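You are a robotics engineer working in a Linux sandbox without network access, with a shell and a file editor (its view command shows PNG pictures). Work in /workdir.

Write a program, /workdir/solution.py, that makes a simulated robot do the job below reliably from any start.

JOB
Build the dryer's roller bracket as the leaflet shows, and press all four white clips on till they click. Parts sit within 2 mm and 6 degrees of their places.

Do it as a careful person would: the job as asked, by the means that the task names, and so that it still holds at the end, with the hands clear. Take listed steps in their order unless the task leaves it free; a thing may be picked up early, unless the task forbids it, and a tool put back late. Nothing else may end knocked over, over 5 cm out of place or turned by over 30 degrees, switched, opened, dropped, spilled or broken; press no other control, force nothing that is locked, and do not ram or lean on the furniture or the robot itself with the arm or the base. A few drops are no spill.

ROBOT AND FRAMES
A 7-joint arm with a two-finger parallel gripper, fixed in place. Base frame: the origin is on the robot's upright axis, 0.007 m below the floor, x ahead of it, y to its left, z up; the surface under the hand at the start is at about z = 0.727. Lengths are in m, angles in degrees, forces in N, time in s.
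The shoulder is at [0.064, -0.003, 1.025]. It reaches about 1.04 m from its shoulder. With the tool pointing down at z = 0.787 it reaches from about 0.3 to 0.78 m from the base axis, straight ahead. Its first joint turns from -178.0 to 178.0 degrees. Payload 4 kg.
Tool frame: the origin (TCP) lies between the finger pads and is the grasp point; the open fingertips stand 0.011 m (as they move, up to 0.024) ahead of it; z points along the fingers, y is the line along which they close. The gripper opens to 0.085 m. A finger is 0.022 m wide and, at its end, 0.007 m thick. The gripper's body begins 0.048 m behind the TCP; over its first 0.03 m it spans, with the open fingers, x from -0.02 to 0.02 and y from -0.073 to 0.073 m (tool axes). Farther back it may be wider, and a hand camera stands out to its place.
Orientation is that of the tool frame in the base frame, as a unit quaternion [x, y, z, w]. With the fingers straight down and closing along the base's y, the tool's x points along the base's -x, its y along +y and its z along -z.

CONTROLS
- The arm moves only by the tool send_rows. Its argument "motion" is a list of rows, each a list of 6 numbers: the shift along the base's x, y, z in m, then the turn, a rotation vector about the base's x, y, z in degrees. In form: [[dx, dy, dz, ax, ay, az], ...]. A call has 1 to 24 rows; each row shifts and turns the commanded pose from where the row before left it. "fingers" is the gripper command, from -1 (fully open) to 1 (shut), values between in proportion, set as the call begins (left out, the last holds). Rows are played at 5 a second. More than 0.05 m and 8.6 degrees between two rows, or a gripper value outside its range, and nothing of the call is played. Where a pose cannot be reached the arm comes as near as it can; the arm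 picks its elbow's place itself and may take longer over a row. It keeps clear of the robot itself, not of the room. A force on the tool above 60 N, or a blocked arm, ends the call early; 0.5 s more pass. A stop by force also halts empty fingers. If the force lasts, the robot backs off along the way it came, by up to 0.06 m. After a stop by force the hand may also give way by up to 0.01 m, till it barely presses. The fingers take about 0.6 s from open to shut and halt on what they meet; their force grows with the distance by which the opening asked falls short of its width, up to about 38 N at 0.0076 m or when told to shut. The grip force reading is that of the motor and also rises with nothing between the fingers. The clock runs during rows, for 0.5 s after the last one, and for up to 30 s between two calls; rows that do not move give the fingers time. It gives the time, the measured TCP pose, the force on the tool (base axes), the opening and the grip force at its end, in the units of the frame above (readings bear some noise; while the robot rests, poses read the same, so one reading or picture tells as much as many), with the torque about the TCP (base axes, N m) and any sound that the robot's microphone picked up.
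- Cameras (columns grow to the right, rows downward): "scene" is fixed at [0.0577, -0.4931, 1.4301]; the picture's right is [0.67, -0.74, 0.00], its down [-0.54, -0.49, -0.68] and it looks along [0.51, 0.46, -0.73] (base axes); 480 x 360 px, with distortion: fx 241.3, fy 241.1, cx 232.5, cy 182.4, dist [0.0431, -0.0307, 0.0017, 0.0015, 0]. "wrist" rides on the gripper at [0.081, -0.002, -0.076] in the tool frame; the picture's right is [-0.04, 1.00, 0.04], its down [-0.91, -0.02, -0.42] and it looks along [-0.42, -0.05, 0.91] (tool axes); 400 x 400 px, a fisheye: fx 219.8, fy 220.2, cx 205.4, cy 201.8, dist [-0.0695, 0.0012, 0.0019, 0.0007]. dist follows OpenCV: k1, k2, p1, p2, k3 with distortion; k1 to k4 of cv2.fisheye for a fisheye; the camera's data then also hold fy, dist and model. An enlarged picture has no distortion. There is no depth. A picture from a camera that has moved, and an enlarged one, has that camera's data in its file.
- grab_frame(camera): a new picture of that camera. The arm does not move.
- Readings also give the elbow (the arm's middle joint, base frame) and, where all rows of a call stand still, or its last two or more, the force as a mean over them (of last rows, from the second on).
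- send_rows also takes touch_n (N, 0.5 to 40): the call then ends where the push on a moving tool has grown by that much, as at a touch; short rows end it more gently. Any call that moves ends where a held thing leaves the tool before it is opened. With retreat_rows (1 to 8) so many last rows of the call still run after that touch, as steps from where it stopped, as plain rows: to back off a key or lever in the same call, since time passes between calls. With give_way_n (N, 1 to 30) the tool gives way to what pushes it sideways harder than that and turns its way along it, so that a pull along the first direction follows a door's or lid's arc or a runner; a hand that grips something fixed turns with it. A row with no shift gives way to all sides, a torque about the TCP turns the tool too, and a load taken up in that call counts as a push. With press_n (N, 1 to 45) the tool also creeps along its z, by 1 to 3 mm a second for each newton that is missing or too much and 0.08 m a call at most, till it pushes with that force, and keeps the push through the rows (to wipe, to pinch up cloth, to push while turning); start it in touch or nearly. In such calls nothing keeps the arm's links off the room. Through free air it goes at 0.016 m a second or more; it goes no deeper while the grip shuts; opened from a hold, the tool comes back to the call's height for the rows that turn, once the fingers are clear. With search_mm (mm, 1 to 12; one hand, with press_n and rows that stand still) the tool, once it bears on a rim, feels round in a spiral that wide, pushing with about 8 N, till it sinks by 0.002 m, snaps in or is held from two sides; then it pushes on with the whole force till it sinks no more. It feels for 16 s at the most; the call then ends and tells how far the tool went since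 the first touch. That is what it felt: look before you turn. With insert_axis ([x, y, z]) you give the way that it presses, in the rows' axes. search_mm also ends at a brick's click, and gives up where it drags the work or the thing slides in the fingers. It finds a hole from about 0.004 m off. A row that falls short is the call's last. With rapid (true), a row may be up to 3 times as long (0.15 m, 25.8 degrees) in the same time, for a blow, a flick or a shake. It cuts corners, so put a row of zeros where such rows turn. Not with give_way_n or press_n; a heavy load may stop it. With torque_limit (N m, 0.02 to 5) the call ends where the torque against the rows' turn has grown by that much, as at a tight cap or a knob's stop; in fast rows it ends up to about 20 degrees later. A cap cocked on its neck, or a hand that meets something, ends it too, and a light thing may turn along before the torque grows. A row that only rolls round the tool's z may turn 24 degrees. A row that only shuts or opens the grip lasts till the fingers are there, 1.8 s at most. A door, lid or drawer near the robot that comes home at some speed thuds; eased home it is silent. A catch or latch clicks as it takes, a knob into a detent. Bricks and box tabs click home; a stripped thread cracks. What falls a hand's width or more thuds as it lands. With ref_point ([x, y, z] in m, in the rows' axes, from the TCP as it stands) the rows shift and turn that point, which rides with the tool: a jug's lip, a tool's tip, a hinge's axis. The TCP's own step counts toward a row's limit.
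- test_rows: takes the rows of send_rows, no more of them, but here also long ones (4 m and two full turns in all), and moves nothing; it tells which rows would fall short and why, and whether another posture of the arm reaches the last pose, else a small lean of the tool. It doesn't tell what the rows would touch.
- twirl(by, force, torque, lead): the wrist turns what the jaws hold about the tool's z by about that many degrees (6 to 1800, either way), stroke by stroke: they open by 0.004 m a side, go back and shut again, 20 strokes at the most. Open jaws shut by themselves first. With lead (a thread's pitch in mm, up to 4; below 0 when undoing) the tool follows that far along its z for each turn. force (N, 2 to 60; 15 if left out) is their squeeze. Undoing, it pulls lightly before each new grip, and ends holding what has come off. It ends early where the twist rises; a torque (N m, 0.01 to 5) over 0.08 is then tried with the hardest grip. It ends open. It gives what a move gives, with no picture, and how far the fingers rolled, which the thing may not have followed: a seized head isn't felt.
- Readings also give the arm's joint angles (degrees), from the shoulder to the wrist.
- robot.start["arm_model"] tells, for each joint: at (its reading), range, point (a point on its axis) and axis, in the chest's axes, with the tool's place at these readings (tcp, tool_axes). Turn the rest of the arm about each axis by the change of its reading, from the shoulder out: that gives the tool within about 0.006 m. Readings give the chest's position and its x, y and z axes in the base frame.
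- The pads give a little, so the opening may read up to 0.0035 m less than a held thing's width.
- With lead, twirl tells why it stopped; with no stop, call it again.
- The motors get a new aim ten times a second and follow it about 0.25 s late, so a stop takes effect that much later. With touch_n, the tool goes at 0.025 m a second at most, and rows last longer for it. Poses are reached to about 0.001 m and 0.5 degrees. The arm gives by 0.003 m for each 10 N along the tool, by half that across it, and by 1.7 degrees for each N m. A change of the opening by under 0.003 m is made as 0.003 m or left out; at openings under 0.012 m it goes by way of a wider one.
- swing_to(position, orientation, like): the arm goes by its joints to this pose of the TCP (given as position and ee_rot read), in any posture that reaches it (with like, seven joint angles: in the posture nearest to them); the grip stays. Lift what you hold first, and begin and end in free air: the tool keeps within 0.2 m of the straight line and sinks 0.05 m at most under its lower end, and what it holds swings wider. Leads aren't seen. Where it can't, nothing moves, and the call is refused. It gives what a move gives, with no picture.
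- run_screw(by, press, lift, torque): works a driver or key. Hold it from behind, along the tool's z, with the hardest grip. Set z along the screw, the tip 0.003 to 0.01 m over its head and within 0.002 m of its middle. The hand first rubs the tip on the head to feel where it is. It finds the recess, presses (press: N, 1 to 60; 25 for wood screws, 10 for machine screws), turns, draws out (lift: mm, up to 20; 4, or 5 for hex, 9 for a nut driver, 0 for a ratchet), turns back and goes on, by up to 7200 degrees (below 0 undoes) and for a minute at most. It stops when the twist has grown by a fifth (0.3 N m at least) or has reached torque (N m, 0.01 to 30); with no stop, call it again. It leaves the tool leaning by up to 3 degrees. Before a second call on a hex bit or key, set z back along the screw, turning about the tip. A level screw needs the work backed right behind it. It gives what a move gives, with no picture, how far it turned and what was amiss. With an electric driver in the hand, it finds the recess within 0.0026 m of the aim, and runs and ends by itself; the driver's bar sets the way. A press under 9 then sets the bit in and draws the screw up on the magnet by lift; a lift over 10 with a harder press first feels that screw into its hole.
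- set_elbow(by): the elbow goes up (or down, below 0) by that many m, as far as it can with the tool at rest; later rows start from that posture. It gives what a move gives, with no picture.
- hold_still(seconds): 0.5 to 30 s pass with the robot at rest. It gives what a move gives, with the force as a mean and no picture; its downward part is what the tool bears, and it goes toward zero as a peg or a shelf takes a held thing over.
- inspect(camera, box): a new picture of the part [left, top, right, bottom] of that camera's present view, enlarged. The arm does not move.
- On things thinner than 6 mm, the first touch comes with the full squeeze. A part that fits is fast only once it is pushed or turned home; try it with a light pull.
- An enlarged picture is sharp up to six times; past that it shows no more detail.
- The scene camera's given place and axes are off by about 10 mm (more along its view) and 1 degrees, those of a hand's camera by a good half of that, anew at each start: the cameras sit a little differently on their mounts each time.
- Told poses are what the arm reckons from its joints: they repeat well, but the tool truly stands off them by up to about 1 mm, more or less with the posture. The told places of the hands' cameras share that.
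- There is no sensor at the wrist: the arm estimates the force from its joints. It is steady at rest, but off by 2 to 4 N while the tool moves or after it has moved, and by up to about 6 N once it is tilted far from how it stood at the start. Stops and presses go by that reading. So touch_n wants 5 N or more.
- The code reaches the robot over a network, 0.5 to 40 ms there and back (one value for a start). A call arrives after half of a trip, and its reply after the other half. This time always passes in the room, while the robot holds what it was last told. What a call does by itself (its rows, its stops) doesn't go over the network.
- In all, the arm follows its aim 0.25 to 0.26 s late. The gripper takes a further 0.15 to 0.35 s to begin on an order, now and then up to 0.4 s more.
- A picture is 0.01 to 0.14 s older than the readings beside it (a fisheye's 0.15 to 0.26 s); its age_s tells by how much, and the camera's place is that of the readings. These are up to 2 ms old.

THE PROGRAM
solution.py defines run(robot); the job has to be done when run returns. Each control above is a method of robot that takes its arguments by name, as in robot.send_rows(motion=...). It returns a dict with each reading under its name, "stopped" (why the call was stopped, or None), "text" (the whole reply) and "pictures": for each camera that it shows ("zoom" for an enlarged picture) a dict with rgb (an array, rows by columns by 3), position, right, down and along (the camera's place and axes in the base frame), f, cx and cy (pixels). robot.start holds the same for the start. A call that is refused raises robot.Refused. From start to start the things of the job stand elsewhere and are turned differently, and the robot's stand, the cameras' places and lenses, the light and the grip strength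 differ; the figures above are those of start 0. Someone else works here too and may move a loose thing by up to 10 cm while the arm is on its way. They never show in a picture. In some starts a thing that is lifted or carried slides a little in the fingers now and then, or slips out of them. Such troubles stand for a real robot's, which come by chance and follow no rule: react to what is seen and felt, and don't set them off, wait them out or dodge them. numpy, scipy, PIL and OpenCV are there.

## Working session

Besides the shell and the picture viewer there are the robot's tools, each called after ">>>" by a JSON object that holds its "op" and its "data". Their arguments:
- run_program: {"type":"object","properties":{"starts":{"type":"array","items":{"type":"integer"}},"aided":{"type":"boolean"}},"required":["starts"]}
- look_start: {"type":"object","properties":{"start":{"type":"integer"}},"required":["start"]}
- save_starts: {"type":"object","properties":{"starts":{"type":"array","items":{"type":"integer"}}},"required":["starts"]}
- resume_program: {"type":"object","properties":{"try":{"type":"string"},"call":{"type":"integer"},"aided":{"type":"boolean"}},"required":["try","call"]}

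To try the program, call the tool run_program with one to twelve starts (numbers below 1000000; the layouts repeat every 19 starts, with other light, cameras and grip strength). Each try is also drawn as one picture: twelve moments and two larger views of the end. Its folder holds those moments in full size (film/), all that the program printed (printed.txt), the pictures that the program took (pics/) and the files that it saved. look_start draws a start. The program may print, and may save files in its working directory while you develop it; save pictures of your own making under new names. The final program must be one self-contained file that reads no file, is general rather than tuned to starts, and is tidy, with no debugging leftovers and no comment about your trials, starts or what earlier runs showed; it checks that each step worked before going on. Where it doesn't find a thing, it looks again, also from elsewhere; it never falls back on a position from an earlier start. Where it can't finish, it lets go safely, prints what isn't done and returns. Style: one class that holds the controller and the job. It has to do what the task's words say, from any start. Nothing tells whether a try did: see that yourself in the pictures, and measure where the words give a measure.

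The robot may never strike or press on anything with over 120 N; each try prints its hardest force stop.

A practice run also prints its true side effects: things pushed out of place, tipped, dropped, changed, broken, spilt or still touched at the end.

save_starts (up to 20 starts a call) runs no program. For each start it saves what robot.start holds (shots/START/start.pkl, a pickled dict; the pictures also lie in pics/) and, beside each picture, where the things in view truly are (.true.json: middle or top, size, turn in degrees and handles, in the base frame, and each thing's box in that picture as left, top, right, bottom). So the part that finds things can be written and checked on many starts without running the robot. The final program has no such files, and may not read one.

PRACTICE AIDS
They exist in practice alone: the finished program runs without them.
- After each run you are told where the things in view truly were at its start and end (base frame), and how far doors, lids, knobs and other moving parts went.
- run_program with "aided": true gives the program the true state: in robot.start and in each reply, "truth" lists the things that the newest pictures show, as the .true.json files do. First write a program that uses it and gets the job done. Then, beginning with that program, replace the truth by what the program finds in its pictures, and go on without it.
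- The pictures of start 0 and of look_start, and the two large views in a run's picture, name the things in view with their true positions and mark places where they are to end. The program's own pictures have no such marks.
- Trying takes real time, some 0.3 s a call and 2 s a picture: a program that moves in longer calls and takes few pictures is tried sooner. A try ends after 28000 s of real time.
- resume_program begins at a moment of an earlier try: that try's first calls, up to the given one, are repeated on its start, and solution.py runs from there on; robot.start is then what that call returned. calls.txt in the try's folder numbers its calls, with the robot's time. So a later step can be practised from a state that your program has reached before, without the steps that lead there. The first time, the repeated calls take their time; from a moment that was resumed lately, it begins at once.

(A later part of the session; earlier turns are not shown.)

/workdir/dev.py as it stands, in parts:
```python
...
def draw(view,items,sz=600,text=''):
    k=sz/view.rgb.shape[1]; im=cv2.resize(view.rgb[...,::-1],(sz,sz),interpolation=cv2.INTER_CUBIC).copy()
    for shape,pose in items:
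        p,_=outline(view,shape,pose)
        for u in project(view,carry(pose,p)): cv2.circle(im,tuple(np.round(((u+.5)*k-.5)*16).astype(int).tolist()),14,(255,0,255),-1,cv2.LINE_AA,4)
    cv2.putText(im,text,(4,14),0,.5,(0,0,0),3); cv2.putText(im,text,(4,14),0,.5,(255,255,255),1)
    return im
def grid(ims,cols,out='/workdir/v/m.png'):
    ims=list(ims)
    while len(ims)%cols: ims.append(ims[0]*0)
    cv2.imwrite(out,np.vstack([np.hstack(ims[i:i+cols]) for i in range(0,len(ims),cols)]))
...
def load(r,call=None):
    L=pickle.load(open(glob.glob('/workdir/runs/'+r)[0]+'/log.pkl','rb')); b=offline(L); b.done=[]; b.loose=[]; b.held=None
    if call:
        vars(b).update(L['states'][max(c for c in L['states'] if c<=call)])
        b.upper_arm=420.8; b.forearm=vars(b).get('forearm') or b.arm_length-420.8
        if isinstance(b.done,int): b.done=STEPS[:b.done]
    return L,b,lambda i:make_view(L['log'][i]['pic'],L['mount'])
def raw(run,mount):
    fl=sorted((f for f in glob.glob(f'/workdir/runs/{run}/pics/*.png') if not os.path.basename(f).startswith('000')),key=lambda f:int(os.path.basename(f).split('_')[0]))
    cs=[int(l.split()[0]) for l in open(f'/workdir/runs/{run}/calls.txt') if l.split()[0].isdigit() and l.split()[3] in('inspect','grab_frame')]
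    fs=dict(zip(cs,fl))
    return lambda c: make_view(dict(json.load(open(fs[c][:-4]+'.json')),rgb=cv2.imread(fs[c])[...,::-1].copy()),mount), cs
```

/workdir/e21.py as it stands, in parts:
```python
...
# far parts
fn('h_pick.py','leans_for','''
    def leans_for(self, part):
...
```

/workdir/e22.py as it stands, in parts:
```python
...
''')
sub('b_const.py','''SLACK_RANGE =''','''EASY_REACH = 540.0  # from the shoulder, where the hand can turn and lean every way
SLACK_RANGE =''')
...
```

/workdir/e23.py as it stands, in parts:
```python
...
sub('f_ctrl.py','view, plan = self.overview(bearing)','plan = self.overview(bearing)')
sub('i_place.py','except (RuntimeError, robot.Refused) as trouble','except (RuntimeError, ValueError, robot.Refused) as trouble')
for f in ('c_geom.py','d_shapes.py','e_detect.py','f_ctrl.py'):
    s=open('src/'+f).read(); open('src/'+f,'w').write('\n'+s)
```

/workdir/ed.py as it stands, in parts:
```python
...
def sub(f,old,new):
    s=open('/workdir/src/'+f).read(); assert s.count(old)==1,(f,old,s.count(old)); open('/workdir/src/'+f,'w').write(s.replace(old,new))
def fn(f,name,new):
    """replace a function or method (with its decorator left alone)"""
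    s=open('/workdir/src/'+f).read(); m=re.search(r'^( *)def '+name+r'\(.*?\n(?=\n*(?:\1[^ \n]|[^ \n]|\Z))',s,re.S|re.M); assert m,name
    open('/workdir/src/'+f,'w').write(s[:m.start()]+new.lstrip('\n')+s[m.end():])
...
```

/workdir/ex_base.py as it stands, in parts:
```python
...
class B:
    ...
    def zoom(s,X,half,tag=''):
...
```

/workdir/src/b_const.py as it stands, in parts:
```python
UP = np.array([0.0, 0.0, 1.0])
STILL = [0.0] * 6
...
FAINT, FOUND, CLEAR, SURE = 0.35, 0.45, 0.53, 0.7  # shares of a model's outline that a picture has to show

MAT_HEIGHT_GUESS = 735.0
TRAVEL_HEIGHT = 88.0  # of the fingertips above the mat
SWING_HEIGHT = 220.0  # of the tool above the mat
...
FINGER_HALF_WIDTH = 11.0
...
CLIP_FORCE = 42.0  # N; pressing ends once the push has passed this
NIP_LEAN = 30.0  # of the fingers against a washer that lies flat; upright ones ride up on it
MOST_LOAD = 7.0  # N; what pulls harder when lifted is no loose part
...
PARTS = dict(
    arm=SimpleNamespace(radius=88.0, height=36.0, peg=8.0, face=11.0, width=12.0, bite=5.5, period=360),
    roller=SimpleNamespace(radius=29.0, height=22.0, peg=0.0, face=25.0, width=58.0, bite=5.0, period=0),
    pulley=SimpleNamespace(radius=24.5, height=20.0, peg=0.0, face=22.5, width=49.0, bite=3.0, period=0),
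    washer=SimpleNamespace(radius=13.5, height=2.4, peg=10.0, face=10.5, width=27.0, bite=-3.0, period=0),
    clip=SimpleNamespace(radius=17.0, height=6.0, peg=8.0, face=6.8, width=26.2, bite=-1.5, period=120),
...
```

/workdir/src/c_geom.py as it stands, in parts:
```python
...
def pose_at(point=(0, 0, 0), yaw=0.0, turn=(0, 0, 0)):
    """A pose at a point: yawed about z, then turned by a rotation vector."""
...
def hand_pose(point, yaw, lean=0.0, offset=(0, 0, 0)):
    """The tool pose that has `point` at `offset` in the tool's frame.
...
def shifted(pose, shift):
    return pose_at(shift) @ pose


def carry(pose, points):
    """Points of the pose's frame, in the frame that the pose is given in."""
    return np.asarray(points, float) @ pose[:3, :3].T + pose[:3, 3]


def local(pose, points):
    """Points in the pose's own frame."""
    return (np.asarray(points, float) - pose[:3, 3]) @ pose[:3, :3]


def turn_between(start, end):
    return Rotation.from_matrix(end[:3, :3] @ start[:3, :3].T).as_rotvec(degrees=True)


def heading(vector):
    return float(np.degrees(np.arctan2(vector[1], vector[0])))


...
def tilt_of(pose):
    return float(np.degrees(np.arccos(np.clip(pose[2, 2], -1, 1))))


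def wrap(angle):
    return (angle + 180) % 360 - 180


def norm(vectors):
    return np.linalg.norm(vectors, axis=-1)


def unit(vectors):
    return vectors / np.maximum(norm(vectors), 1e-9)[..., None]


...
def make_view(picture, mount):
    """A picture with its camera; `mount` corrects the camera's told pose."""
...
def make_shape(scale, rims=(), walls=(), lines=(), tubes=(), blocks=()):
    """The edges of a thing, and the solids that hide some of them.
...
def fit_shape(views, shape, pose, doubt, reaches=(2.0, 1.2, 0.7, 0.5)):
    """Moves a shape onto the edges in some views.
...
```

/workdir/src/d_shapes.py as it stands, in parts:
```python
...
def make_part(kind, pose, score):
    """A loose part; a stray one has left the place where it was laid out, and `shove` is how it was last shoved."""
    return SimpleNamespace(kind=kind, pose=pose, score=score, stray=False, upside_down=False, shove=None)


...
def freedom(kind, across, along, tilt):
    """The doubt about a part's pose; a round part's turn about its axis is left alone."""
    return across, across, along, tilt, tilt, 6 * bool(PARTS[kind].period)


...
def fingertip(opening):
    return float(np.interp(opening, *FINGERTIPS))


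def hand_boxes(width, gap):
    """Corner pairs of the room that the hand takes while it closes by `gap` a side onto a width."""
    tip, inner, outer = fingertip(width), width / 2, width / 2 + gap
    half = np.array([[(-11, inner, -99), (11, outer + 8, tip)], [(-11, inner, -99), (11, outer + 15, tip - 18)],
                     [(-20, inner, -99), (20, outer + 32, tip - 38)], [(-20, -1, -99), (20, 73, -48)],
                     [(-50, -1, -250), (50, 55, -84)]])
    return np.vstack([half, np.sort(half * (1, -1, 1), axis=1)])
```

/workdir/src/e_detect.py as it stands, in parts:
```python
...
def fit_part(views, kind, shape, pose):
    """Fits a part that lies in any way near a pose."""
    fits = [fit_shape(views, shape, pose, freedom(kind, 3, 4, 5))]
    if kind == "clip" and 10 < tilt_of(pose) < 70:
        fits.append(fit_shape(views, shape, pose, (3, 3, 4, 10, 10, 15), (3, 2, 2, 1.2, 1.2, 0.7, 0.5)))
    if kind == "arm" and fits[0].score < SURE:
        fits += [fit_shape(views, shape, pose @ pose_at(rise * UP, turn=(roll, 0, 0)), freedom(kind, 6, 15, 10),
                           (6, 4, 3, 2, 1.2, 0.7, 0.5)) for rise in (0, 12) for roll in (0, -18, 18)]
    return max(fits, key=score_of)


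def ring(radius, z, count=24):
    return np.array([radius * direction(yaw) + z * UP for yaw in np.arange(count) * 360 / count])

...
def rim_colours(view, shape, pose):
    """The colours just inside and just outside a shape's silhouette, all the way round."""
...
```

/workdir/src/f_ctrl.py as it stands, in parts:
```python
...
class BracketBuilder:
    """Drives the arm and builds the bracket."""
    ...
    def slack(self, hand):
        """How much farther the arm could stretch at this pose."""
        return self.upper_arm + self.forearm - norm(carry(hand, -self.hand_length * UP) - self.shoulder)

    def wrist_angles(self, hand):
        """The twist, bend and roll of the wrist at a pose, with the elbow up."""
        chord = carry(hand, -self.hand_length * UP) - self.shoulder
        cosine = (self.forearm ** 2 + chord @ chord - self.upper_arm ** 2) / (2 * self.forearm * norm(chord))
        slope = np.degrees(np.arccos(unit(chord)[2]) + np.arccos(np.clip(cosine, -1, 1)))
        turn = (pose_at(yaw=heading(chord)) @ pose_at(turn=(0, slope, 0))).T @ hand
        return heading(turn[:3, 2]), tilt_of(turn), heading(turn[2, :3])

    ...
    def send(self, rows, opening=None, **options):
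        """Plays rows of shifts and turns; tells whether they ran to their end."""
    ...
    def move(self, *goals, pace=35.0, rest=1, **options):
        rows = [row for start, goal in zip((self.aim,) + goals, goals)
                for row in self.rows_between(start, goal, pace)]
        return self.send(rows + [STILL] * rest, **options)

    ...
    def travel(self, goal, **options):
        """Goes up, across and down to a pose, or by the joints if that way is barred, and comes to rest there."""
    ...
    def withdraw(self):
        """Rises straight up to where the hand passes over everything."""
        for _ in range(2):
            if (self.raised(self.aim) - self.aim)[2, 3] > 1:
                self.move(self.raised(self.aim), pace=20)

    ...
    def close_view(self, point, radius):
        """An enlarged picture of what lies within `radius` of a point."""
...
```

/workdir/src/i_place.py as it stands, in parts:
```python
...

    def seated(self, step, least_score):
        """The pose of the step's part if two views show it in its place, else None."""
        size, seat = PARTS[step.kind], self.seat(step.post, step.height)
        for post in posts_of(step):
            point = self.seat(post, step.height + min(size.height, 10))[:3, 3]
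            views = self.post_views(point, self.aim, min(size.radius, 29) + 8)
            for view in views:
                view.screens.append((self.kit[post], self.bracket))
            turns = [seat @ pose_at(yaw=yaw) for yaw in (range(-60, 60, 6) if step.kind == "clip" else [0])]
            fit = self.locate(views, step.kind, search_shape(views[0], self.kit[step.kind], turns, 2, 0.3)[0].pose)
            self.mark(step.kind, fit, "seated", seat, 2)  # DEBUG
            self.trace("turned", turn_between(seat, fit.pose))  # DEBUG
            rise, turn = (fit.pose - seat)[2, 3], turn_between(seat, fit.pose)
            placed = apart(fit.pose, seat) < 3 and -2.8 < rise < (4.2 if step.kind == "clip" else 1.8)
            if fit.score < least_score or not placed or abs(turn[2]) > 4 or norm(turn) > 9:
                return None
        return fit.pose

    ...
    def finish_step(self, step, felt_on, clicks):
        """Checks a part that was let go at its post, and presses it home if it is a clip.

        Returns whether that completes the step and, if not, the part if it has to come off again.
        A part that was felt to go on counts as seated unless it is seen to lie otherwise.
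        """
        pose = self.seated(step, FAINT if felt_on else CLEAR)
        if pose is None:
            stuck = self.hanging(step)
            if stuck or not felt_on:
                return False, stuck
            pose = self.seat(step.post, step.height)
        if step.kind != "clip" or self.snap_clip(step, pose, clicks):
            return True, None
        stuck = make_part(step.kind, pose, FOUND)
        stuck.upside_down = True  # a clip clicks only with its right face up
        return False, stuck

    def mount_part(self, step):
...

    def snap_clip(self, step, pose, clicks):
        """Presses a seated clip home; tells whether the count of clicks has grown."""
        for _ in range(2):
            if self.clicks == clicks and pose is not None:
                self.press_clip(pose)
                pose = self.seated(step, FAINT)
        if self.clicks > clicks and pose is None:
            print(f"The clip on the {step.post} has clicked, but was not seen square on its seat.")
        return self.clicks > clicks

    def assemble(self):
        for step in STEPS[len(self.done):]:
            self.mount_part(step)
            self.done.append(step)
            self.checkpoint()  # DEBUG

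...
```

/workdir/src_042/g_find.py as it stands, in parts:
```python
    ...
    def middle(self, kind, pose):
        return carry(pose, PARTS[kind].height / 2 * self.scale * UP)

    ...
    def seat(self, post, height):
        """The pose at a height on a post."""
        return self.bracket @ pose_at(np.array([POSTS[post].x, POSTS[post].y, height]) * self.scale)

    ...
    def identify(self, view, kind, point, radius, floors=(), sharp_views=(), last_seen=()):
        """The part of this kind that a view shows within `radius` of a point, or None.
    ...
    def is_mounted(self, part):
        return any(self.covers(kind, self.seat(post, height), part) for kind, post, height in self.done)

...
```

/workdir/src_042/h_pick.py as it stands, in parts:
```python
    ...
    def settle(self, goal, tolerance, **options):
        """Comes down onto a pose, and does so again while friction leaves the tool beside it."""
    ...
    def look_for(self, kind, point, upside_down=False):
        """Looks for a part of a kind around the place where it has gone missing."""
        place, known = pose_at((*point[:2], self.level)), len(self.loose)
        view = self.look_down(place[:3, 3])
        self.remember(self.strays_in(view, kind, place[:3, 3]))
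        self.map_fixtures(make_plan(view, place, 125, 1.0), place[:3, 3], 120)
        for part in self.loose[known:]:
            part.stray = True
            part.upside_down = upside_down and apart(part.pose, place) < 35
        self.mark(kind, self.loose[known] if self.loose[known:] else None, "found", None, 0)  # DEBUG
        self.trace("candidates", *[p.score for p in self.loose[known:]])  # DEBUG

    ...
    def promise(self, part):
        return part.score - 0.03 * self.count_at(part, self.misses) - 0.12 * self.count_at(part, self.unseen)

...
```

>>> {"op": "resume_program", "data": {"try": "043_start410", "call": 438, "aided": true}}

```text
start 410: the program ran to its end; ended at 740 s after 22 calls; force stops 0; side effects: the hand isn't clear of dr high0; picture: runs/046_start410/film.png
truly, at the start (base frame, m): dryer roller bracket middle [0.699, 0.091, 0.767], turned 111.0 degrees; bronze bushing middle [0.571, 0.341, 0.739], turned -140.0 degrees; red fiber washer middle [0.517, 0.32, 0.744], turned 98.0 degrees; black drum roller middle [0.519, 0.531, 0.738], turned 66.0 degrees; red fiber washer middle [0.511, 0.383, 0.744], turned 110.0 degrees; bronze bushing middle [0.409, 0.125, 0.728], turned -56.0 degrees; red fiber washer middle [0.563, -0.086, 0.744], turned 96.0 degrees; black drum roller middle [0.506, -0.199, 0.732], turned -113.0 degrees; red fiber washer middle [0.57, -0.148, 0.744], turned 95.0 degrees; bronze bushing middle [0.555, 0.282, 0.739], turned -122.0 degrees; idler arm middle [0.564, 0.121, 0.759], turned -84.0 degrees; red fiber washer middle [0.526, 0.251, 0.744], turned -74.0 degrees; yellow idler pulley middle [0.469, 0.041, 0.731], turned 88.0 degrees; white retaining clip middle [0.577, 0.385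, 0.744], turned -92.0 degrees; white retaining clip middle [0.636, -0.138, 0.744], turned -83.0 degrees; white retaining clip middle [0.501, 0.445, 0.744], turned -73.0 degrees
truly, at the end (base frame, m): dryer roller bracket middle [0.699, 0.091, 0.767], turned 111.0 degrees; black drum roller middle [0.656, 0.201, 0.778], turned 12.0 degrees; red fiber washer middle [0.656, 0.201, 0.79], turned 86.0 degrees; black drum roller middle [0.742, -0.019, 0.778], turned -106.0 degrees; bronze bushing middle [0.743, -0.019, 0.76], turned -161.0 degrees; idler arm middle [0.709, 0.098, 0.783], turned 111.0 degrees; red fiber washer middle [0.742, -0.019, 0.79], turned -114.0 degrees; yellow idler pulley middle [0.703, 0.113, 0.781], turned 94.0 degrees; white retaining clip middle [0.577, 0.385, 0.744], turned -92.0 degrees; white retaining clip middle [0.745, -0.021, 0.795], turned -128.0 degrees; white retaining clip middle [0.501, 0.445, 0.744], turned -73.0 degrees; white retaining clip middle [0.657, 0.204, 0.795], turned -15.0 degrees; dryer parts board middle [0.651, 0.129, 0.735], turned -84.0 degrees; white guest towel middle [1.071, 0.239, 0.853], its own corners [[1.033, 0.277, 0.717], [1.106, 0.097, 0.807], [1.096, 0.159, 0.749], [1.06, 0.374, 0.768]], 15% lying open
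 [   0.2    0.2 -100. ] [14.6, 55.3, -9.1, 60.1, 8.2, 65.0, -4.5] [-1.4, -0.2, 1.9]
[0.2 0.1 1.1] [-0.1  0.1 -0. ] [-0.8  0.  -3. ] 0.0112 0.3  [{'name': 'white retaining clip', 'centre': [0.745, -0.022, 0.795], 'size': [0.031, 0.027, 0.006], 'yaw': -128.0, 'tilt': 0, 'foot_top_z': [0.792, 0.798]}]
[ 0.7 -0.1  1.2] [-0.   0.1 -0. ] [-1.7  0.4 -7.5] 0.0112 0.5  [{'name': 'white retaining clip', 'centre': [0.745, -0.022, 0.795], 'size': [0.031, 0.027, 0.006], 'yaw': -128.0, 'tilt': 0, 'foot_top_z': [0.792, 0.798]}]
[ 0.7 -0.1  1.3] [-0.1  0.3 -0. ] [ -3.1   0.9 -11.5] 0.0112 0.3  [{'name': 'white retaining clip', 'centre': [0.745, -0.021, 0.795], 'size': [0.031, 0.027, 0.006], 'yaw': -128.0, 'tilt': 0, 'foot_top_z': [0.792, 0.798]}]
[0.7 0.1 1.4] [ 0.   0.5 -0. ] [ -3.8   0.3 -15.9] 0.0112 0.1  [{'name': 'white retaining clip', 'centre': [0.745, -0.021, 0.795], 'size': [0.031, 0.027, 0.006], 'yaw': -128.0, 'tilt': 0, 'foot_top_z': [0.792, 0.798]}]
[0.7 0.  1.6] [-0.1  0.7 -0. ] [ -3.7   0.5 -19. ] 0.0112 0.1  [{'name': 'white retaining clip', 'centre': [0.745, -0.021, 0.795], 'size': [0.031, 0.027, 0.006], 'yaw': -128.0, 'tilt': 0, 'foot_top_z': [0.792, 0.798]}]
[0.6 0.  1.7] [-0.   0.9 -0.1] [ -4.1   1.1 -22.7] 0.0112 0.3  [{'name': 'white retaining clip', 'centre': [0.745, -0.021, 0.795], 'size': [0.031, 0.027, 0.006], 'yaw': -128.0, 'tilt': 0, 'foot_top_z': [0.792, 0.798]}]
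[0.6 0.1 1.7] [-0.   0.9 -0. ] [ -4.7   0.1 -25.4] 0.0112 0.4  [{'name': 'white retaining clip', 'centre': [0.745, -0.021, 0.795], 'size': [0.031, 0.027, 0.006], 'yaw': -128.0, 'tilt': 0, 'foot_top_z': [0.792, 0.798]}]
[0.6 0.  1.8] [-0.1  1.1 -0.1] [ -5.5   0.5 -29.2] 0.0115 0.9  [{'name': 'white retaining clip', 'centre': [0.745, -0.021, 0.795], 'size': [0.031, 0.027, 0.006], 'yaw': -128.0, 'tilt': 0, 'foot_top_z': [0.792, 0.798]}]
[-0.   0.3  2.8] [ 0.   1.4 -0. ] [ -4.2  -0.3 -32. ] 0.0115 1.6 snap [{'name': 'white retaining clip', 'centre': [0.745, -0.021, 0.795], 'size': [0.031, 0.027, 0.006], 'yaw': -128.0, 'tilt': 0, 'foot_top_z': [0.792, 0.798]}]
[ 0.4  0.1 -0.6] [-0.   0.1 -0. ] [-2.1 -0.3 -0. ] 0.0112 0.0  [{'name': 'white retaining clip', 'centre': [0.745, -0.021, 0.795], 'size': [0.031, 0.027, 0.006], 'yaw': -128.0, 'tilt': 0, 'foot_top_z': [0.792, 0.798]}]
[ 0.4  0.1 -0.5] [-0.   0.1 -0. ] [-2.2 -0.1 -0.3] 0.0204 0.1  [{'name': 'white retaining clip', 'centre': [0.745, -0.021, 0.795], 'size': [0.031, 0.027, 0.006], 'yaw': -128.0, 'tilt': 0, 'foot_top_z': [0.792, 0.798]}]
```

```bash
cd /workdir; python3 - <<'E'
import glob,cv2,numpy as np
f=sorted(glob.glob('/workdir/runs/046_start410/pics/*zoom.png')); print(len(f))
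def c(x):
    im=cv2.imread(x); n=len(im); return cv2.resize(im[:int(n*.62),:int(n*.62)],(380,380),interpolation=cv2.INTER_CUBIC)
cv2.imwrite('/workdir/v/m.png',np.hstack([c(f[i]) for i in (0,7,8,10)]))
E
```

```text
11
```

View /workdir/v/m.png

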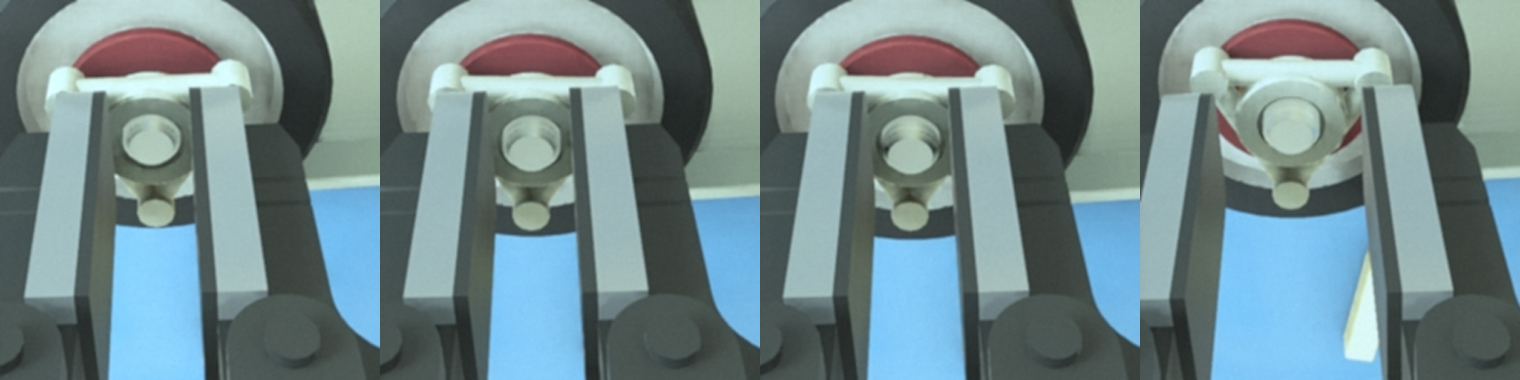

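```bash
cd /workdir && cat > solution.py <<'E'
import numpy as np
from scipy.spatial.transform import Rotation as R
np.set_printoptions(precision=1, suppress=True)
def run(robot):
    s = s0 = robot.start
    R0 = R.from_quat(s0['ee_rot']); tot = np.zeros(3)
    def show(s):
        p = robot.inspect(camera='wrist', box=[165, 210, 275, 320])
        print(R0.inv().apply((np.array(s['position'])-s0['position'])*1000), (R0.inv()*R.from_quat(s['ee_rot'])).as_rotvec(degrees=True), R0.inv().apply(s['ft_force']), s['wrist_torque'][2], s.get('heard') or '')
    for k in range(12):
        f = np.array(s['ft_force']); row = np.r_[f[:2]/6*(f[2]>5), -3]/1000; tot += row
        s = robot.send_rows(motion=[[*row,0,0,0],[0]*6,[0]*6])
        if k < 3: show(s)
        if s.get('heard'): break
    s = robot.send_rows(motion=[[*(-tot/6),0,0,0]]*3+[[0]*6]*2); show(s); tot /= 2
    s = robot.send_rows(motion=[[0,0,0,0,0,2]]*3+[[0]*6]*2); show(s)
    s = robot.send_rows(motion=[[*(-tot/3),0,0,0]]*3+[[0]*6])
    s = robot.send_rows(motion=[[0]*6]*2, fingers=.53); show(s)
E
```

```text
(no output)
```

>>> {"op": "resume_program", "data": {"try": "043_start410", "call": 438}}

```text
start 410: the program ran to its end; ended at 743 s after 19 calls; force stops 0; side effects: the hand isn't clear of dr high0; picture: runs/047_start410/film.png
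truly, at the start (base frame, m): dryer roller bracket middle [0.699, 0.091, 0.767], turned 111.0 degrees; bronze bushing middle [0.571, 0.341, 0.739], turned -140.0 degrees; red fiber washer middle [0.517, 0.32, 0.744], turned 98.0 degrees; black drum roller middle [0.519, 0.531, 0.738], turned 66.0 degrees; red fiber washer middle [0.511, 0.383, 0.744], turned 110.0 degrees; bronze bushing middle [0.409, 0.125, 0.728], turned -56.0 degrees; red fiber washer middle [0.563, -0.086, 0.744], turned 96.0 degrees; black drum roller middle [0.506, -0.199, 0.732], turned -113.0 degrees; red fiber washer middle [0.57, -0.148, 0.744], turned 95.0 degrees; bronze bushing middle [0.555, 0.282, 0.739], turned -122.0 degrees; idler arm middle [0.564, 0.121, 0.759], turned -84.0 degrees; red fiber washer middle [0.526, 0.251, 0.744], turned -74.0 degrees; yellow idler pulley middle [0.469, 0.041, 0.731], turned 88.0 degrees; white retaining clip middle [0.577, 0.385, 0.744], turned -92.0 degrees; white retaining clip middle [0.636, -0.138, 0.744], turned -83.0 degrees; white retaining clip middle [0.501, 0.445, 0.744], turned -73.0 degrees
truly, at the end (base frame, m): dryer roller bracket middle [0.699, 0.091, 0.767], turned 111.0 degrees; black drum roller middle [0.656, 0.201, 0.778], turned 12.0 degrees; red fiber washer middle [0.656, 0.201, 0.79], turned 86.0 degrees; black drum roller middle [0.742, -0.019, 0.778], turned -106.0 degrees; bronze bushing middle [0.743, -0.019, 0.76], turned -161.0 degrees; idler arm middle [0.709, 0.098, 0.783], turned 111.0 degrees; red fiber washer middle [0.742, -0.019, 0.79], turned -114.0 degrees; yellow idler pulley middle [0.703, 0.113, 0.781], turned 94.0 degrees; white retaining clip middle [0.577, 0.385, 0.744], turned -92.0 degrees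; white retaining clip middle [0.745, -0.021, 0.795], turned -128.0 degrees; white retaining clip middle [0.501, 0.445, 0.744], turned -73.0 degrees; white retaining clip middle [0.657, 0.205, 0.795], turned -15.0 degrees; dryer parts board middle [0.651, 0.129, 0.735], turned -84.0 degrees; white guest towel middle [1.071, 0.239, 0.853], its own corners [[1.033, 0.277, 0.717], [1.106, 0.097, 0.807], [1.096, 0.159, 0.749], [1.06, 0.374, 0.768]], 15% lying open
[0.2 0.1 1.1] [-0.1  0.1 -0. ] [-0.8  0.  -3. ] 0.15 
[0.6 0.  1.2] [-0.   0.1 -0. ] [-1.8  0.2 -7.5] 0.15 
[ 0.7 -0.1  1.3] [-0.1  0.3 -0. ] [ -2.9   1.  -11.6] 0.14 
[0.5 0.1 2.6] [-0.1  0.6 -0. ] [ -2.    0.4 -14.7] 0.14 
[0.7 0.2 2.6] [ 0.1  0.6 -5.8] [ -0.3   0.9 -14.6] 0.03 
[ 0.4  0.3 -0.7] [ 0.2 -0.2 -6.1] [-0.5 -0.5 -0.3] 0.08
```

```bash
cd /workdir && cat > t15.py <<'E'
from dev import *
ims=[]
for run,s,post in (('045_start411',411,'first shaft'),('046_start410',410,'second shaft'),('047_start410',410,'second shaft')):
    L,b,_=load(f'044_start{s}',460); seat=b.seat(post,60.7); out=[]
    fs=sorted(glob.glob(f'runs/{run}/pics/*zoom.png'))
    for k,f in enumerate(fs):
        v=make_view(dict(json.load(open(f[:-4]+'.json')),rgb=cv2.imread(f)[...,::-1].copy()),L['mount'])
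        hand=v.told@np.linalg.inv(b.camera)
        v.screens+=[(make_shape(1,blocks=hand_boxes(20 if s==410 and k==len(fs)-1 else 11.2,0)[[0,1,5,6]]),hand),(b.kit[post],b.bracket)]
        fits=[fit_shape([v],b.kit['clip'],seat@pose_at(1.6*UP,yaw),freedom('clip',1.5,0.3,0)) for yaw in (0,-7,7)]
        fit=max(fits,key=score_of); out.append(f"{turn_between(seat,fit.pose)[2]:.1f}({fit.score:.2f})")
        if k==1: ims.append(draw(v,[(b.kit['clip'],fit.pose)],450,run))
    print(run,*out)
grid(ims,3)
E
python3 t15.py
```

```text
045_start411 -0.4(0.50) -0.4(0.50) 3.0(0.52) -1.0(0.51) -1.1(0.53) -0.3(0.72)
046_start410 -2.5(0.82) -6.0(0.78) -6.0(0.80) -6.0(0.79) -6.1(0.78) -6.1(0.78) -5.9(0.78) -6.0(0.79) -6.0(0.75) -6.0(0.73) -6.1(0.70)
047_start410 -2.5(0.82) -6.0(0.78) -6.0(0.81) -5.9(0.74) -5.4(0.69) -6.1(0.73)
```

View /workdir/v/m.png

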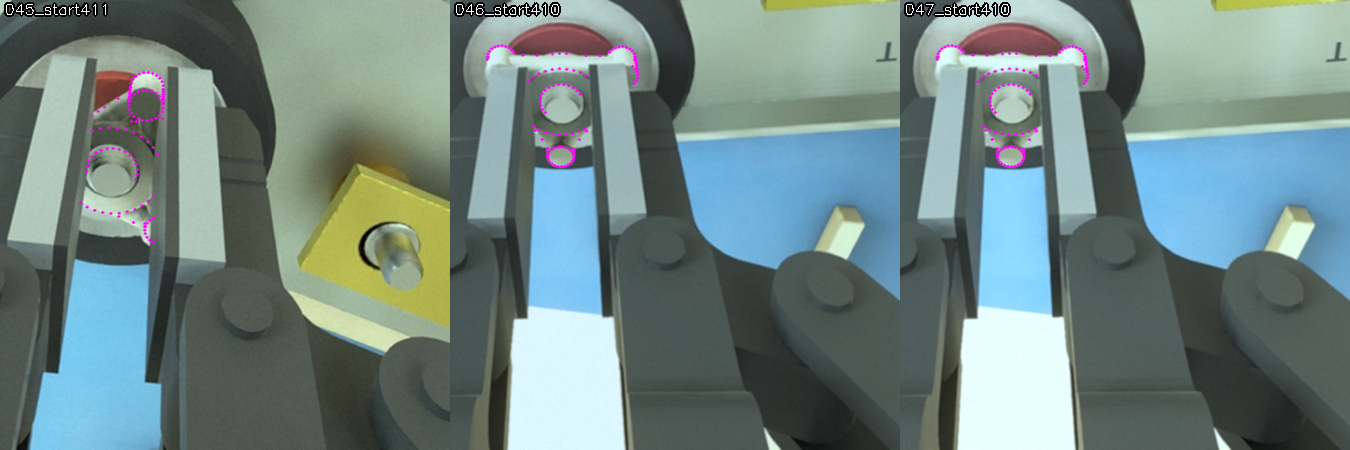

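```bash
cd /workdir && cat > t16.py <<'E'
import re,glob,sys
import numpy as np
M=[]
for r in sorted(sum((glob.glob('runs/'+g) for g in sys.argv[1:]),[])):
    P={}
    for l in open(r+'/moves.txt'):
        if 'press_clip' in l: P[l.split()[0]]=[float(x) for x in re.findall(r'\[([^\]]*)\] F',l)[0].split()]
    pr=[]
    for l in open(r+'/log.txt'):
        m=re.match(r'\[(\d+) \d+s p(-?\d+)\] (.*)',l)
        if not m: continue
        t=m[3]; w=t.split(); n=[float(x) for x in re.findall(r'-?\d+\.?\d*',t)]
        if w[0]=='press' and 'snap' not in t:
            p=P[m[1]]; a=np.arctan2(p[1],p[0]-64); pr.append(-n[0]*np.sin(a)+n[1]*np.cos(a))
        elif w[0]=='turned' and pr: M.append(max(pr,key=abs)); pr=[]
M=np.array(M); print(len(M),M.mean().round(2),np.sort(abs(M))[-25:].round(1))
E
python3 t16.py '036_*' '041_*' '042_*' '044_*'
```

```text
93 0.06 [0.4 0.4 0.4 0.4 0.4 0.4 0.5 0.5 0.5 0.5 0.5 0.5 0.6 0.6 0.6 0.6 0.6 0.6
 0.6 0.6 0.7 0.7 0.7 0.7 0.7]
```

```bash
cd /workdir && cat > e24.py <<'E'
from ed import *
fn('i_place.py','press_clip','''
    def clip_twist(self, step, pose):
        """How far a picture between the fingertips shows a clip turned on its seat; 0 if it does not show."""
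        view = self.close_view(self.middle("clip", pose), 25)
        view.screens.append((self.kit[step.post], self.bracket))
        fit = max((fit_shape([view], self.kit["clip"], pose @ pose_at(yaw=yaw), freedom("clip", 1.5, 0.3, 0))
                   for yaw in (0, -7, 7)), key=score_of)
        self.mark("clip", fit, "twist", self.seat(step.post, step.height))  # DEBUG
        return turn_between(self.bracket, fit.pose)[2] * (fit.score > CLEAR)

    def bear_down(self, step, pose, start):
        """Pushes on a clip ever harder till it clicks or the fingers stray; returns the hardest push.

        A clip is fast once it has clicked, so the fingertips turn it back as soon as it twists.
        """
        clicks, hardest, turns = self.clicks, 0.0, 0
        for _ in range(20):
            force = np.array(self.reading["ft_force"])
            hardest = max(hardest, force[2])
            astray = self.reading["stopped"] or np.any(np.abs(local(start, self.hand[:3, 3])) > PRESS_LEEWAY)
            if self.clicks > clicks or hardest > CLIP_FORCE or astray or turns > 4:
                break
            twist = self.clip_twist(step, pose) if (self.hand - self.aim)[2, 3] > 3 else 0.0
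            if abs(twist) > 2:
                back = pose_at(pose[:3, 3], -twist) @ pose_at(-pose[:3, 3])
                start, turns = back @ start, turns + 1
                self.move(back @ self.aim, rest=2)
            else:
                self.send([np.r_[force[:2] / 6 * (force[2] > 5), -3, 0, 0, 0], STILL, STILL])
            self.trace("press", local(start, self.hand[:3, 3]), self.reading["ft_force"], self.reading.get("heard"))  # DEBUG
        self.move(start, pace=6)
        return hardest

    def press_clip(self, step, pose):
        """Presses on a clip, a fingertip on each side of the post and of one knob; returns the hardest push."""
        hub = carry(pose, PARTS["clip"].height * self.scale * UP)
        start = min((hand_pose(hub + 2 * UP, yaw, lean, (-FINGER_HALF_WIDTH * bool(lean), 0, fingertip(11)))
                     for yaw in heading(pose[:3, 1]) + np.arange(0, 360, 60) for lean in (0, 8, 14, 20, 26)),
                    key=self.strain)
        self.trace("pressing", 180 - tilt_of(start), wrap(heading(start[:3, 0]) - heading(pose[:3, 1])), self.slack(start))  # DEBUG
        self.travel(shifted(start, 10 * UP), opening=11)
        self.settle(start, 0.5)
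        hardest = self.bear_down(step, pose, start)
        self.send([STILL] * 2, opening=20)
        self.withdraw()
        return hardest
''')
fn('i_place.py','snap_clip','''
    def snap_clip(self, step, pose, clicks):
        """Presses a seated clip till the count of clicks has grown; returns the clip if it has to come off again."""
        clip, refusals = make_part("clip", pose, FOUND), 0
        for _ in range(6):
            if self.clicks == clicks and pose is not None and refusals < 2:
                refusals += self.press_clip(step, pose) > 0.9 * CLIP_FORCE
                pose = self.seated(step, FAINT, most_turn=5 if self.clicks > clicks else 10)
        if self.clicks == clicks:
            clip.upside_down = refusals == 2  # a clip clicks only with its right face up
            return clip
        if pose is None:
            print(f"The clip on the {step.post} has clicked, but was not seen square on its seat.")
        return None
''')
sub('i_place.py','def seated(self, step, least_score):','def seated(self, step, least_score, most_turn=4):')
sub('i_place.py','abs(turn[2]) > 4 or norm(turn) > 9:','abs(turn[2]) > most_turn or tilt_of(fit.pose) > 9:')
sub('i_place.py','''        pose = self.seated(step, FAINT if felt_on else CLEAR)
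''','''        pose = self.seated(step, FAINT if felt_on else CLEAR, MOST_TWIST if step.kind == "clip" else MOST_TURN)
''')
sub('i_place.py','most_turn=5 if self.clicks > clicks else 10)','MOST_TURN if self.clicks > clicks else MOST_TWIST)')
sub('i_place.py','least_score, most_turn=4):','least_score, most_turn):')
sub('i_place.py','''        if step.kind != "clip" or self.snap_clip(step, pose, clicks):
            return True, None
        stuck = make_part(step.kind, pose, FOUND)
        stuck.upside_down = True  # a clip clicks only with its right face up
        return False, stuck
''','''        stuck = self.snap_clip(step, pose, clicks) if step.kind == "clip" else None
        return stuck is None, stuck
''')
sub('b_const.py','''NIP_LEAN =''','''PRESS_LEEWAY = (4.0, 1.1, 8.0)  # how far pressing fingers may stray along the tool's axes
MOST_TURN = 4.5  # of a mounted part from its place
MOST_TWIST = 10.0  # of a clip that the pressing fingers are yet to turn square
NIP_LEAN =''')
E
python3 e24.py && python3 build.py final && python3 lint.py | grep -v "^kw"; awk 'length>120{print FNR": "length}' solution.py
cat > t17.py <<'E'
from dev import *
L,b,_=load('044_start411',400); V,cs=raw('043_start411',L['mount']); ims=[]
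print([c for c in cs if 990<c<1060])
def centre(v,z):
    ray=v.pose[:3,:3]@np.r_[(np.array(v.rgb.shape[1::-1])/2-v.centre)/v.focal,1]; return v.pose[:3,3]+ray*(z-v.pose[2,3])/ray[2]
p0=centre(V(453),b.level+14); print(p0,b.level)
for c in cs:
    if 453<=c<=1140:
        v=V(c); p=centre(v,b.level+14)
        if norm(p-p0)<(30 if c<1000 else 45) and v.focal[0]>500:
            t=time.time(); part=b.identify(v,'clip',p,17)
            print(c,p-p0,part and (round(part.score,2),round(tilt_of(part.pose)),part.pose[:3,3]-p0),round(time.time()-t,1))
            ims.append(draw(v,[(b.kit['clip'],part.pose)] if part else [],260,str(c)))
grid(ims[:18],6)
E
python3 t17.py
```

```text
1765 lines
unused fn __init__
undefined {'trouble'}
undefined self. set()
[991, 992, 993, 994, 995, 996, 997, 999, 1000, 1001, 1002, 1003, 1004, 1005, 1007, 1010, 1019, 1020, 1021, 1022, 1023, 1024, 1025, 1026, 1027, 1028, 1029, 1030, 1031, 1032, 1033, 1034, 1036, 1039, 1053, 1054, 1056, 1058]
[ 634.08 -184.65  751.33] 737.3258403372964
453 [0. 0. 0.] (0.47, 90, array([-5.72,  3.22, -3.7 ])) 1.8
985 [ 0.62 -0.    0.  ] (0.45, 88, array([ 0.07, -0.37,  3.41])) 1.9
1005 [-0.04 -0.33  0.  ] (0.53, 91, array([-1.88, -1.74, -5.05])) 2.1
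1007 [ 0.21 -4.95  0.  ] (0.46, 92, array([-5.81,  3.94, -4.07])) 1.8
1010 [-0.08 -2.61  0.  ] (0.86, 90, array([-5.55,  3.28, -4.81])) 2.2
1020 [ 1.71 -1.28  0.  ] (0.48, 90, array([-3.53,  3.29,  4.77])) 1.8
1036 [-1.46 -7.4   0.  ] (0.51, 90, array([-3.81,  3.66, -2.94])) 1.9
1039 [-3.68  1.83  0.  ] (0.84, 90, array([-2.86, -2.43, -4.63])) 2.2
```

View /workdir/v/m.png

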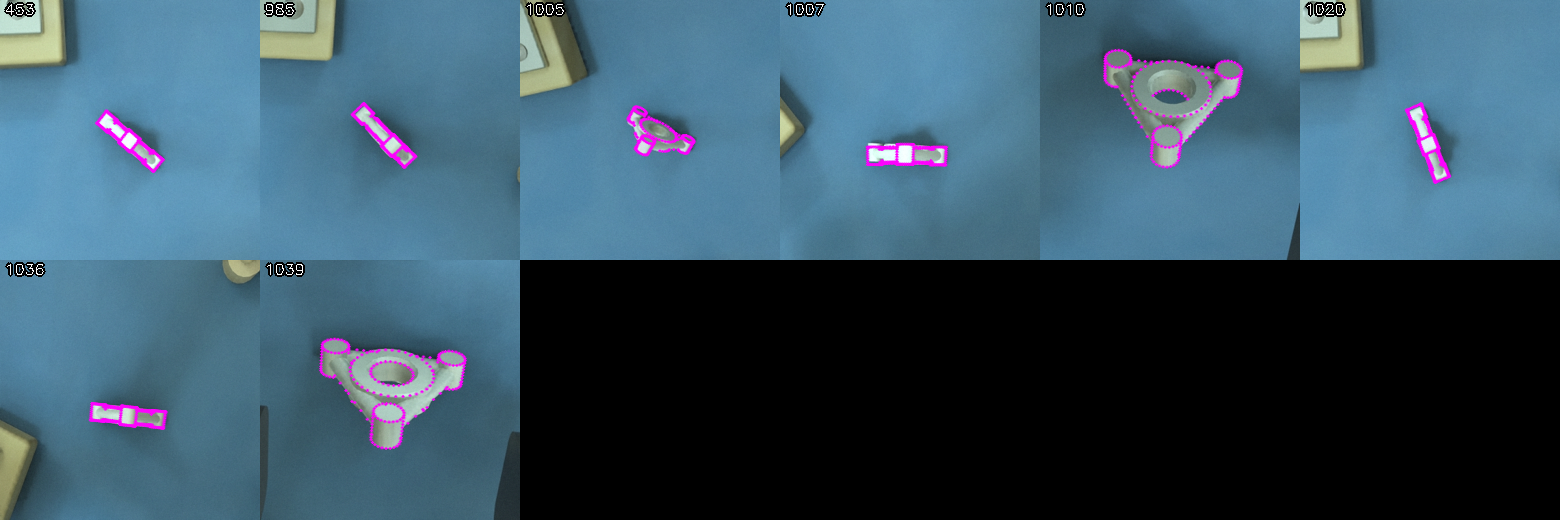

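```bash
cd /workdir && sed -n 466,474p runs/043_start411/calls.txt | tr '\n' ';'; cat > t18.py <<'E'
from dev import *
L,b,_=load('044_start411',400); V,cs=raw('043_start411',L['mount'])
p0=np.array([628.5,-181.4,747]); 
for c in (469,1007,1036):
    v=V(c); hand=v.told@np.linalg.inv(b.camera)
    print(c,v.pose[:3,3]-p0,'yaw',round(heading(hand[:3,0])),'lean',round(180-tilt_of(hand)),np.array(b.wrist_angles(hand)),'f',v.focal,v.centre,v.rgb.shape)
v=V(469)
for p in (p0,p0+(5,0,0)):
    part=b.identify(v,'clip',p,20); print(part and part.score)
E
python3 t18.py
```

```text
466 809.3 s inspect;467 817.4 s send_rows;468 818.5 s send_rows;469 818.5 s inspect;470 826.0 s send_rows;471 827.3 s send_rows;472 829.1 s send_rows;473 829.1 s inspect;474 831.9 s send_rows;469 [  2.88  -1.51 143.  ] yaw 131 lean 20 [-15.35  43.96 138.15] f [428.6 428.6] [150.8 540.9] (400, 400, 3)
1007 [  2.02  -2.4  173.67] yaw -55 lean 0 [ -0.22  54.51 -41.73] f [668.4 668.4] [164.  568.1] (400, 400, 3)
1036 [  3.67  -2.75 173.18] yaw -79 lean 0 [ -0.03  58.46 -68.25] f [619.9 619.9] [162.3 550.1] (400, 400, 3)
None
None
```

```bash
cd /workdir && cat > e25.py <<'E'
from ed import *
sub('e_detect.py','''                           (6, 4, 3, 2, 1.2, 0.7, 0.5)) for rise in (0, 12) for roll in (0, -18, 18)]
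    return max(fits, key=score_of)
''','''                           (6, 4, 3, 2, 1.2, 0.7, 0.5)) for rise in (0, 12) for roll in (0, -18, 18)]
    best = max(fits, key=score_of)
    if kind == "clip" and all(abs(unit(local(best.pose, view.pose[:3, 3]))[2]) < 0.2 for view in views):
        best.score *= EDGE_ON_CREDIT
    return best
''')
sub('b_const.py','''
MAT_HEIGHT_GUESS''','''EDGE_ON_CREDIT = 1.25  # for a clip that is seen edge on, so that its lines run together

MAT_HEIGHT_GUESS''')
sub('h_pick.py','''        place, known = pose_at((*point[:2], self.level)), len(self.loose)
''','''        self.loose = [part for part in self.loose if part.kind != kind or self.promise(part) > FOUND]
        place, known = pose_at((*point[:2], self.level)), len(self.loose)
''')
E
python3 e25.py; cat > t19.py <<'E'
import os; os.environ['OMP_NUM_THREADS']=os.environ['OPENBLAS_NUM_THREADS']='1'
from dev import *
from multiprocessing import Pool
cv2.setNumThreads(1)
L,b,_=load('044_start411',480); V,cs=raw('043_start411',L['mount'])
def centre(v,z):
    ray=v.pose[:3,:3]@np.r_[(np.array(v.rgb.shape[1::-1])/2-v.centre)/v.focal,1]; return v.pose[:3,3]+ray*(z-v.pose[2,3])/ray[2]
def f(c):
    v=V(c); p=centre(v,b.level+14) if c!=469 else np.array([628.5,-181.4,747])
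    if v.focal[0]<500 and c!=469: return None
    part=b.identify(v,'clip',p,17)
    return part and not b.is_mounted(part) and (c,round(part.score,2),round(tilt_of(part.pose)),*part.pose[:2,3].round().astype(int).tolist())
R=Pool(os.cpu_count()).map(f,[c for c in cs if 453<=c<=1040]); print(len(R),*filter(None,R))
E
timeout 570 python3 t19.py
```

```text
368 (453, 0.59, 90, 628, -181) (454, 0.87, 0, 530, -302) (469, 0.48, 91, 633, -186) (473, 0.8, 1, 530, -302) (475, 0.91, 0, 530, -302) (516, 0.83, 1, 606, 358) (518, 0.88, 0, 606, 357) (539, 0.55, 86, 711, -157) (558, 0.83, 0, 668, 282) (560, 0.92, 0, 668, 282) (624, 0.57, 88, 597, 409) (676, 0.56, 88, 604, 408) (738, 0.54, 88, 597, 409) (759, 0.55, 86, 753, 87) (797, 0.56, 88, 597, 409) (839, 0.56, 69, 806, 129) (929, 0.57, 88, 608, 408) (972, 0.47, 88, 728, 137) (985, 0.57, 88, 634, -185) (1005, 0.53, 91, 632, -186) (1007, 0.57, 92, 628, -181) (1010, 0.86, 90, 629, -181) (1020, 0.59, 90, 630, -181) (1023, 0.6, 94, 759, -167) (1036, 0.64, 90, 630, -181) (1039, 0.84, 90, 631, -187)
```

```bash
cd /workdir && sed -e 's/round(tilt_of(part.pose)),\*part.pose\[:2,3\].round().astype(int).tolist())/round(part.weakest,2),int(np.percentile(-np.diff(rim_colours(v,b.kit["clip"],part.pose).min(axis=2),axis=0),25)))/' -e 's/\[c for c in cs if 453<=c<=1040\]/[453,469,985,1007,1020,1036,539,624,676,738,759,797,929,972,1023]/' t19.py > t20.py; python3 t20.py
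```

```text
15 (453, 0.59, 0.45, 114) (469, 0.48, 0.36, 82) (985, 0.57, 0.44, 73) (1007, 0.57, 0.44, 82) (1020, 0.59, 0.46, 105) (1036, 0.64, 0.49, 84) (539, 0.55, 0.41, 2) (624, 0.57, 0.34, -6) (676, 0.56, 0.4, -7) (738, 0.54, 0.33, -4) (759, 0.55, 0.31, -30) (797, 0.56, 0.33, -6) (929, 0.57, 0.3, -5) (972, 0.47, 0.36, -5) (1023, 0.6, 0.47, -28)
```

```bash
cd /workdir && cat > e26.py <<'E'
from ed import *
sub('e_detect.py','''        best.score *= EDGE_ON_CREDIT
''','''        inside, outside = rim_colours(views[0], shape, best.pose).min(axis=2)
        if np.percentile(inside - outside, 25) > 10:
            best.score *= EDGE_ON_CREDIT
''')
sub('b_const.py','# for a clip that is seen edge on, so that its lines run together','# for a clip that shows only as a white bar, its lines running together')
E
python3 e26.py; python3 t20.py; python3 build.py; cat > t13.py <<'E'
import re,glob,sys
import numpy as np
for r in sorted(sum((glob.glob('runs/'+g) for g in sys.argv[1:]),[])):
    out=[];pr=[];tw=[];before=0;cfg=''
    for l in open(r+'/log.txt'):
        m=re.match(r'\[(\d+) \d+s p(-?\d+)\] (.*)',l)
        if not m: continue
        t=m[3]; w=t.split(); n=[float(x) for x in re.findall(r'-?\d+\.?\d*',t)]
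        if w[0]=='press': pr.append(n[:6]+['snap' in t or 'click' in t])
        elif w[0]=='pressing': cfg=f"L{n[0]:.0f}{'AB'[round(n[1]/60)%2]}"
        elif w[0]=='twist': tw.append((n[0],n[6]))
        elif w[0]=='turned':
            if pr:
                a=np.array(pr); T=np.array(tw or [(0,0)])
                out.append(f"{cfg} {before:.1f}>{max(T[:,1],key=abs):.1f},{T[-1,1]:.1f}>{n[2]:.1f} q{T[:,0].min()*100:.0f}{'' if a[:,6].any() else '!%s'%a[-1,[0,1,5]]}"); pr=[]; tw=[]
            before=n[2]
    print(r[5:].replace('_start',':'),' | '.join(out))
E
cat > x_twist.py <<'E'

_bt = BracketBuilder.best_turn
def _twisted(self, step, grip):
    return _bt(self, step, grip) @ pose_at(yaw={12: 6, 14: -7}.get(len(self.done), 0))
BracketBuilder.best_turn = _twisted
E
python3 build.py x_twist.py
```

```text
15 (453, 0.59, 0.45, 114) (469, 0.48, 0.36, 82) (985, 0.57, 0.44, 73) (1007, 0.57, 0.44, 82) (1020, 0.59, 0.46, 105) (1036, 0.64, 0.49, 84) (624, 0.46, 0.34, -6) (929, 0.46, 0.3, -5) (1023, 0.48, 0.47, -28)
1845 lines
1850 lines
```

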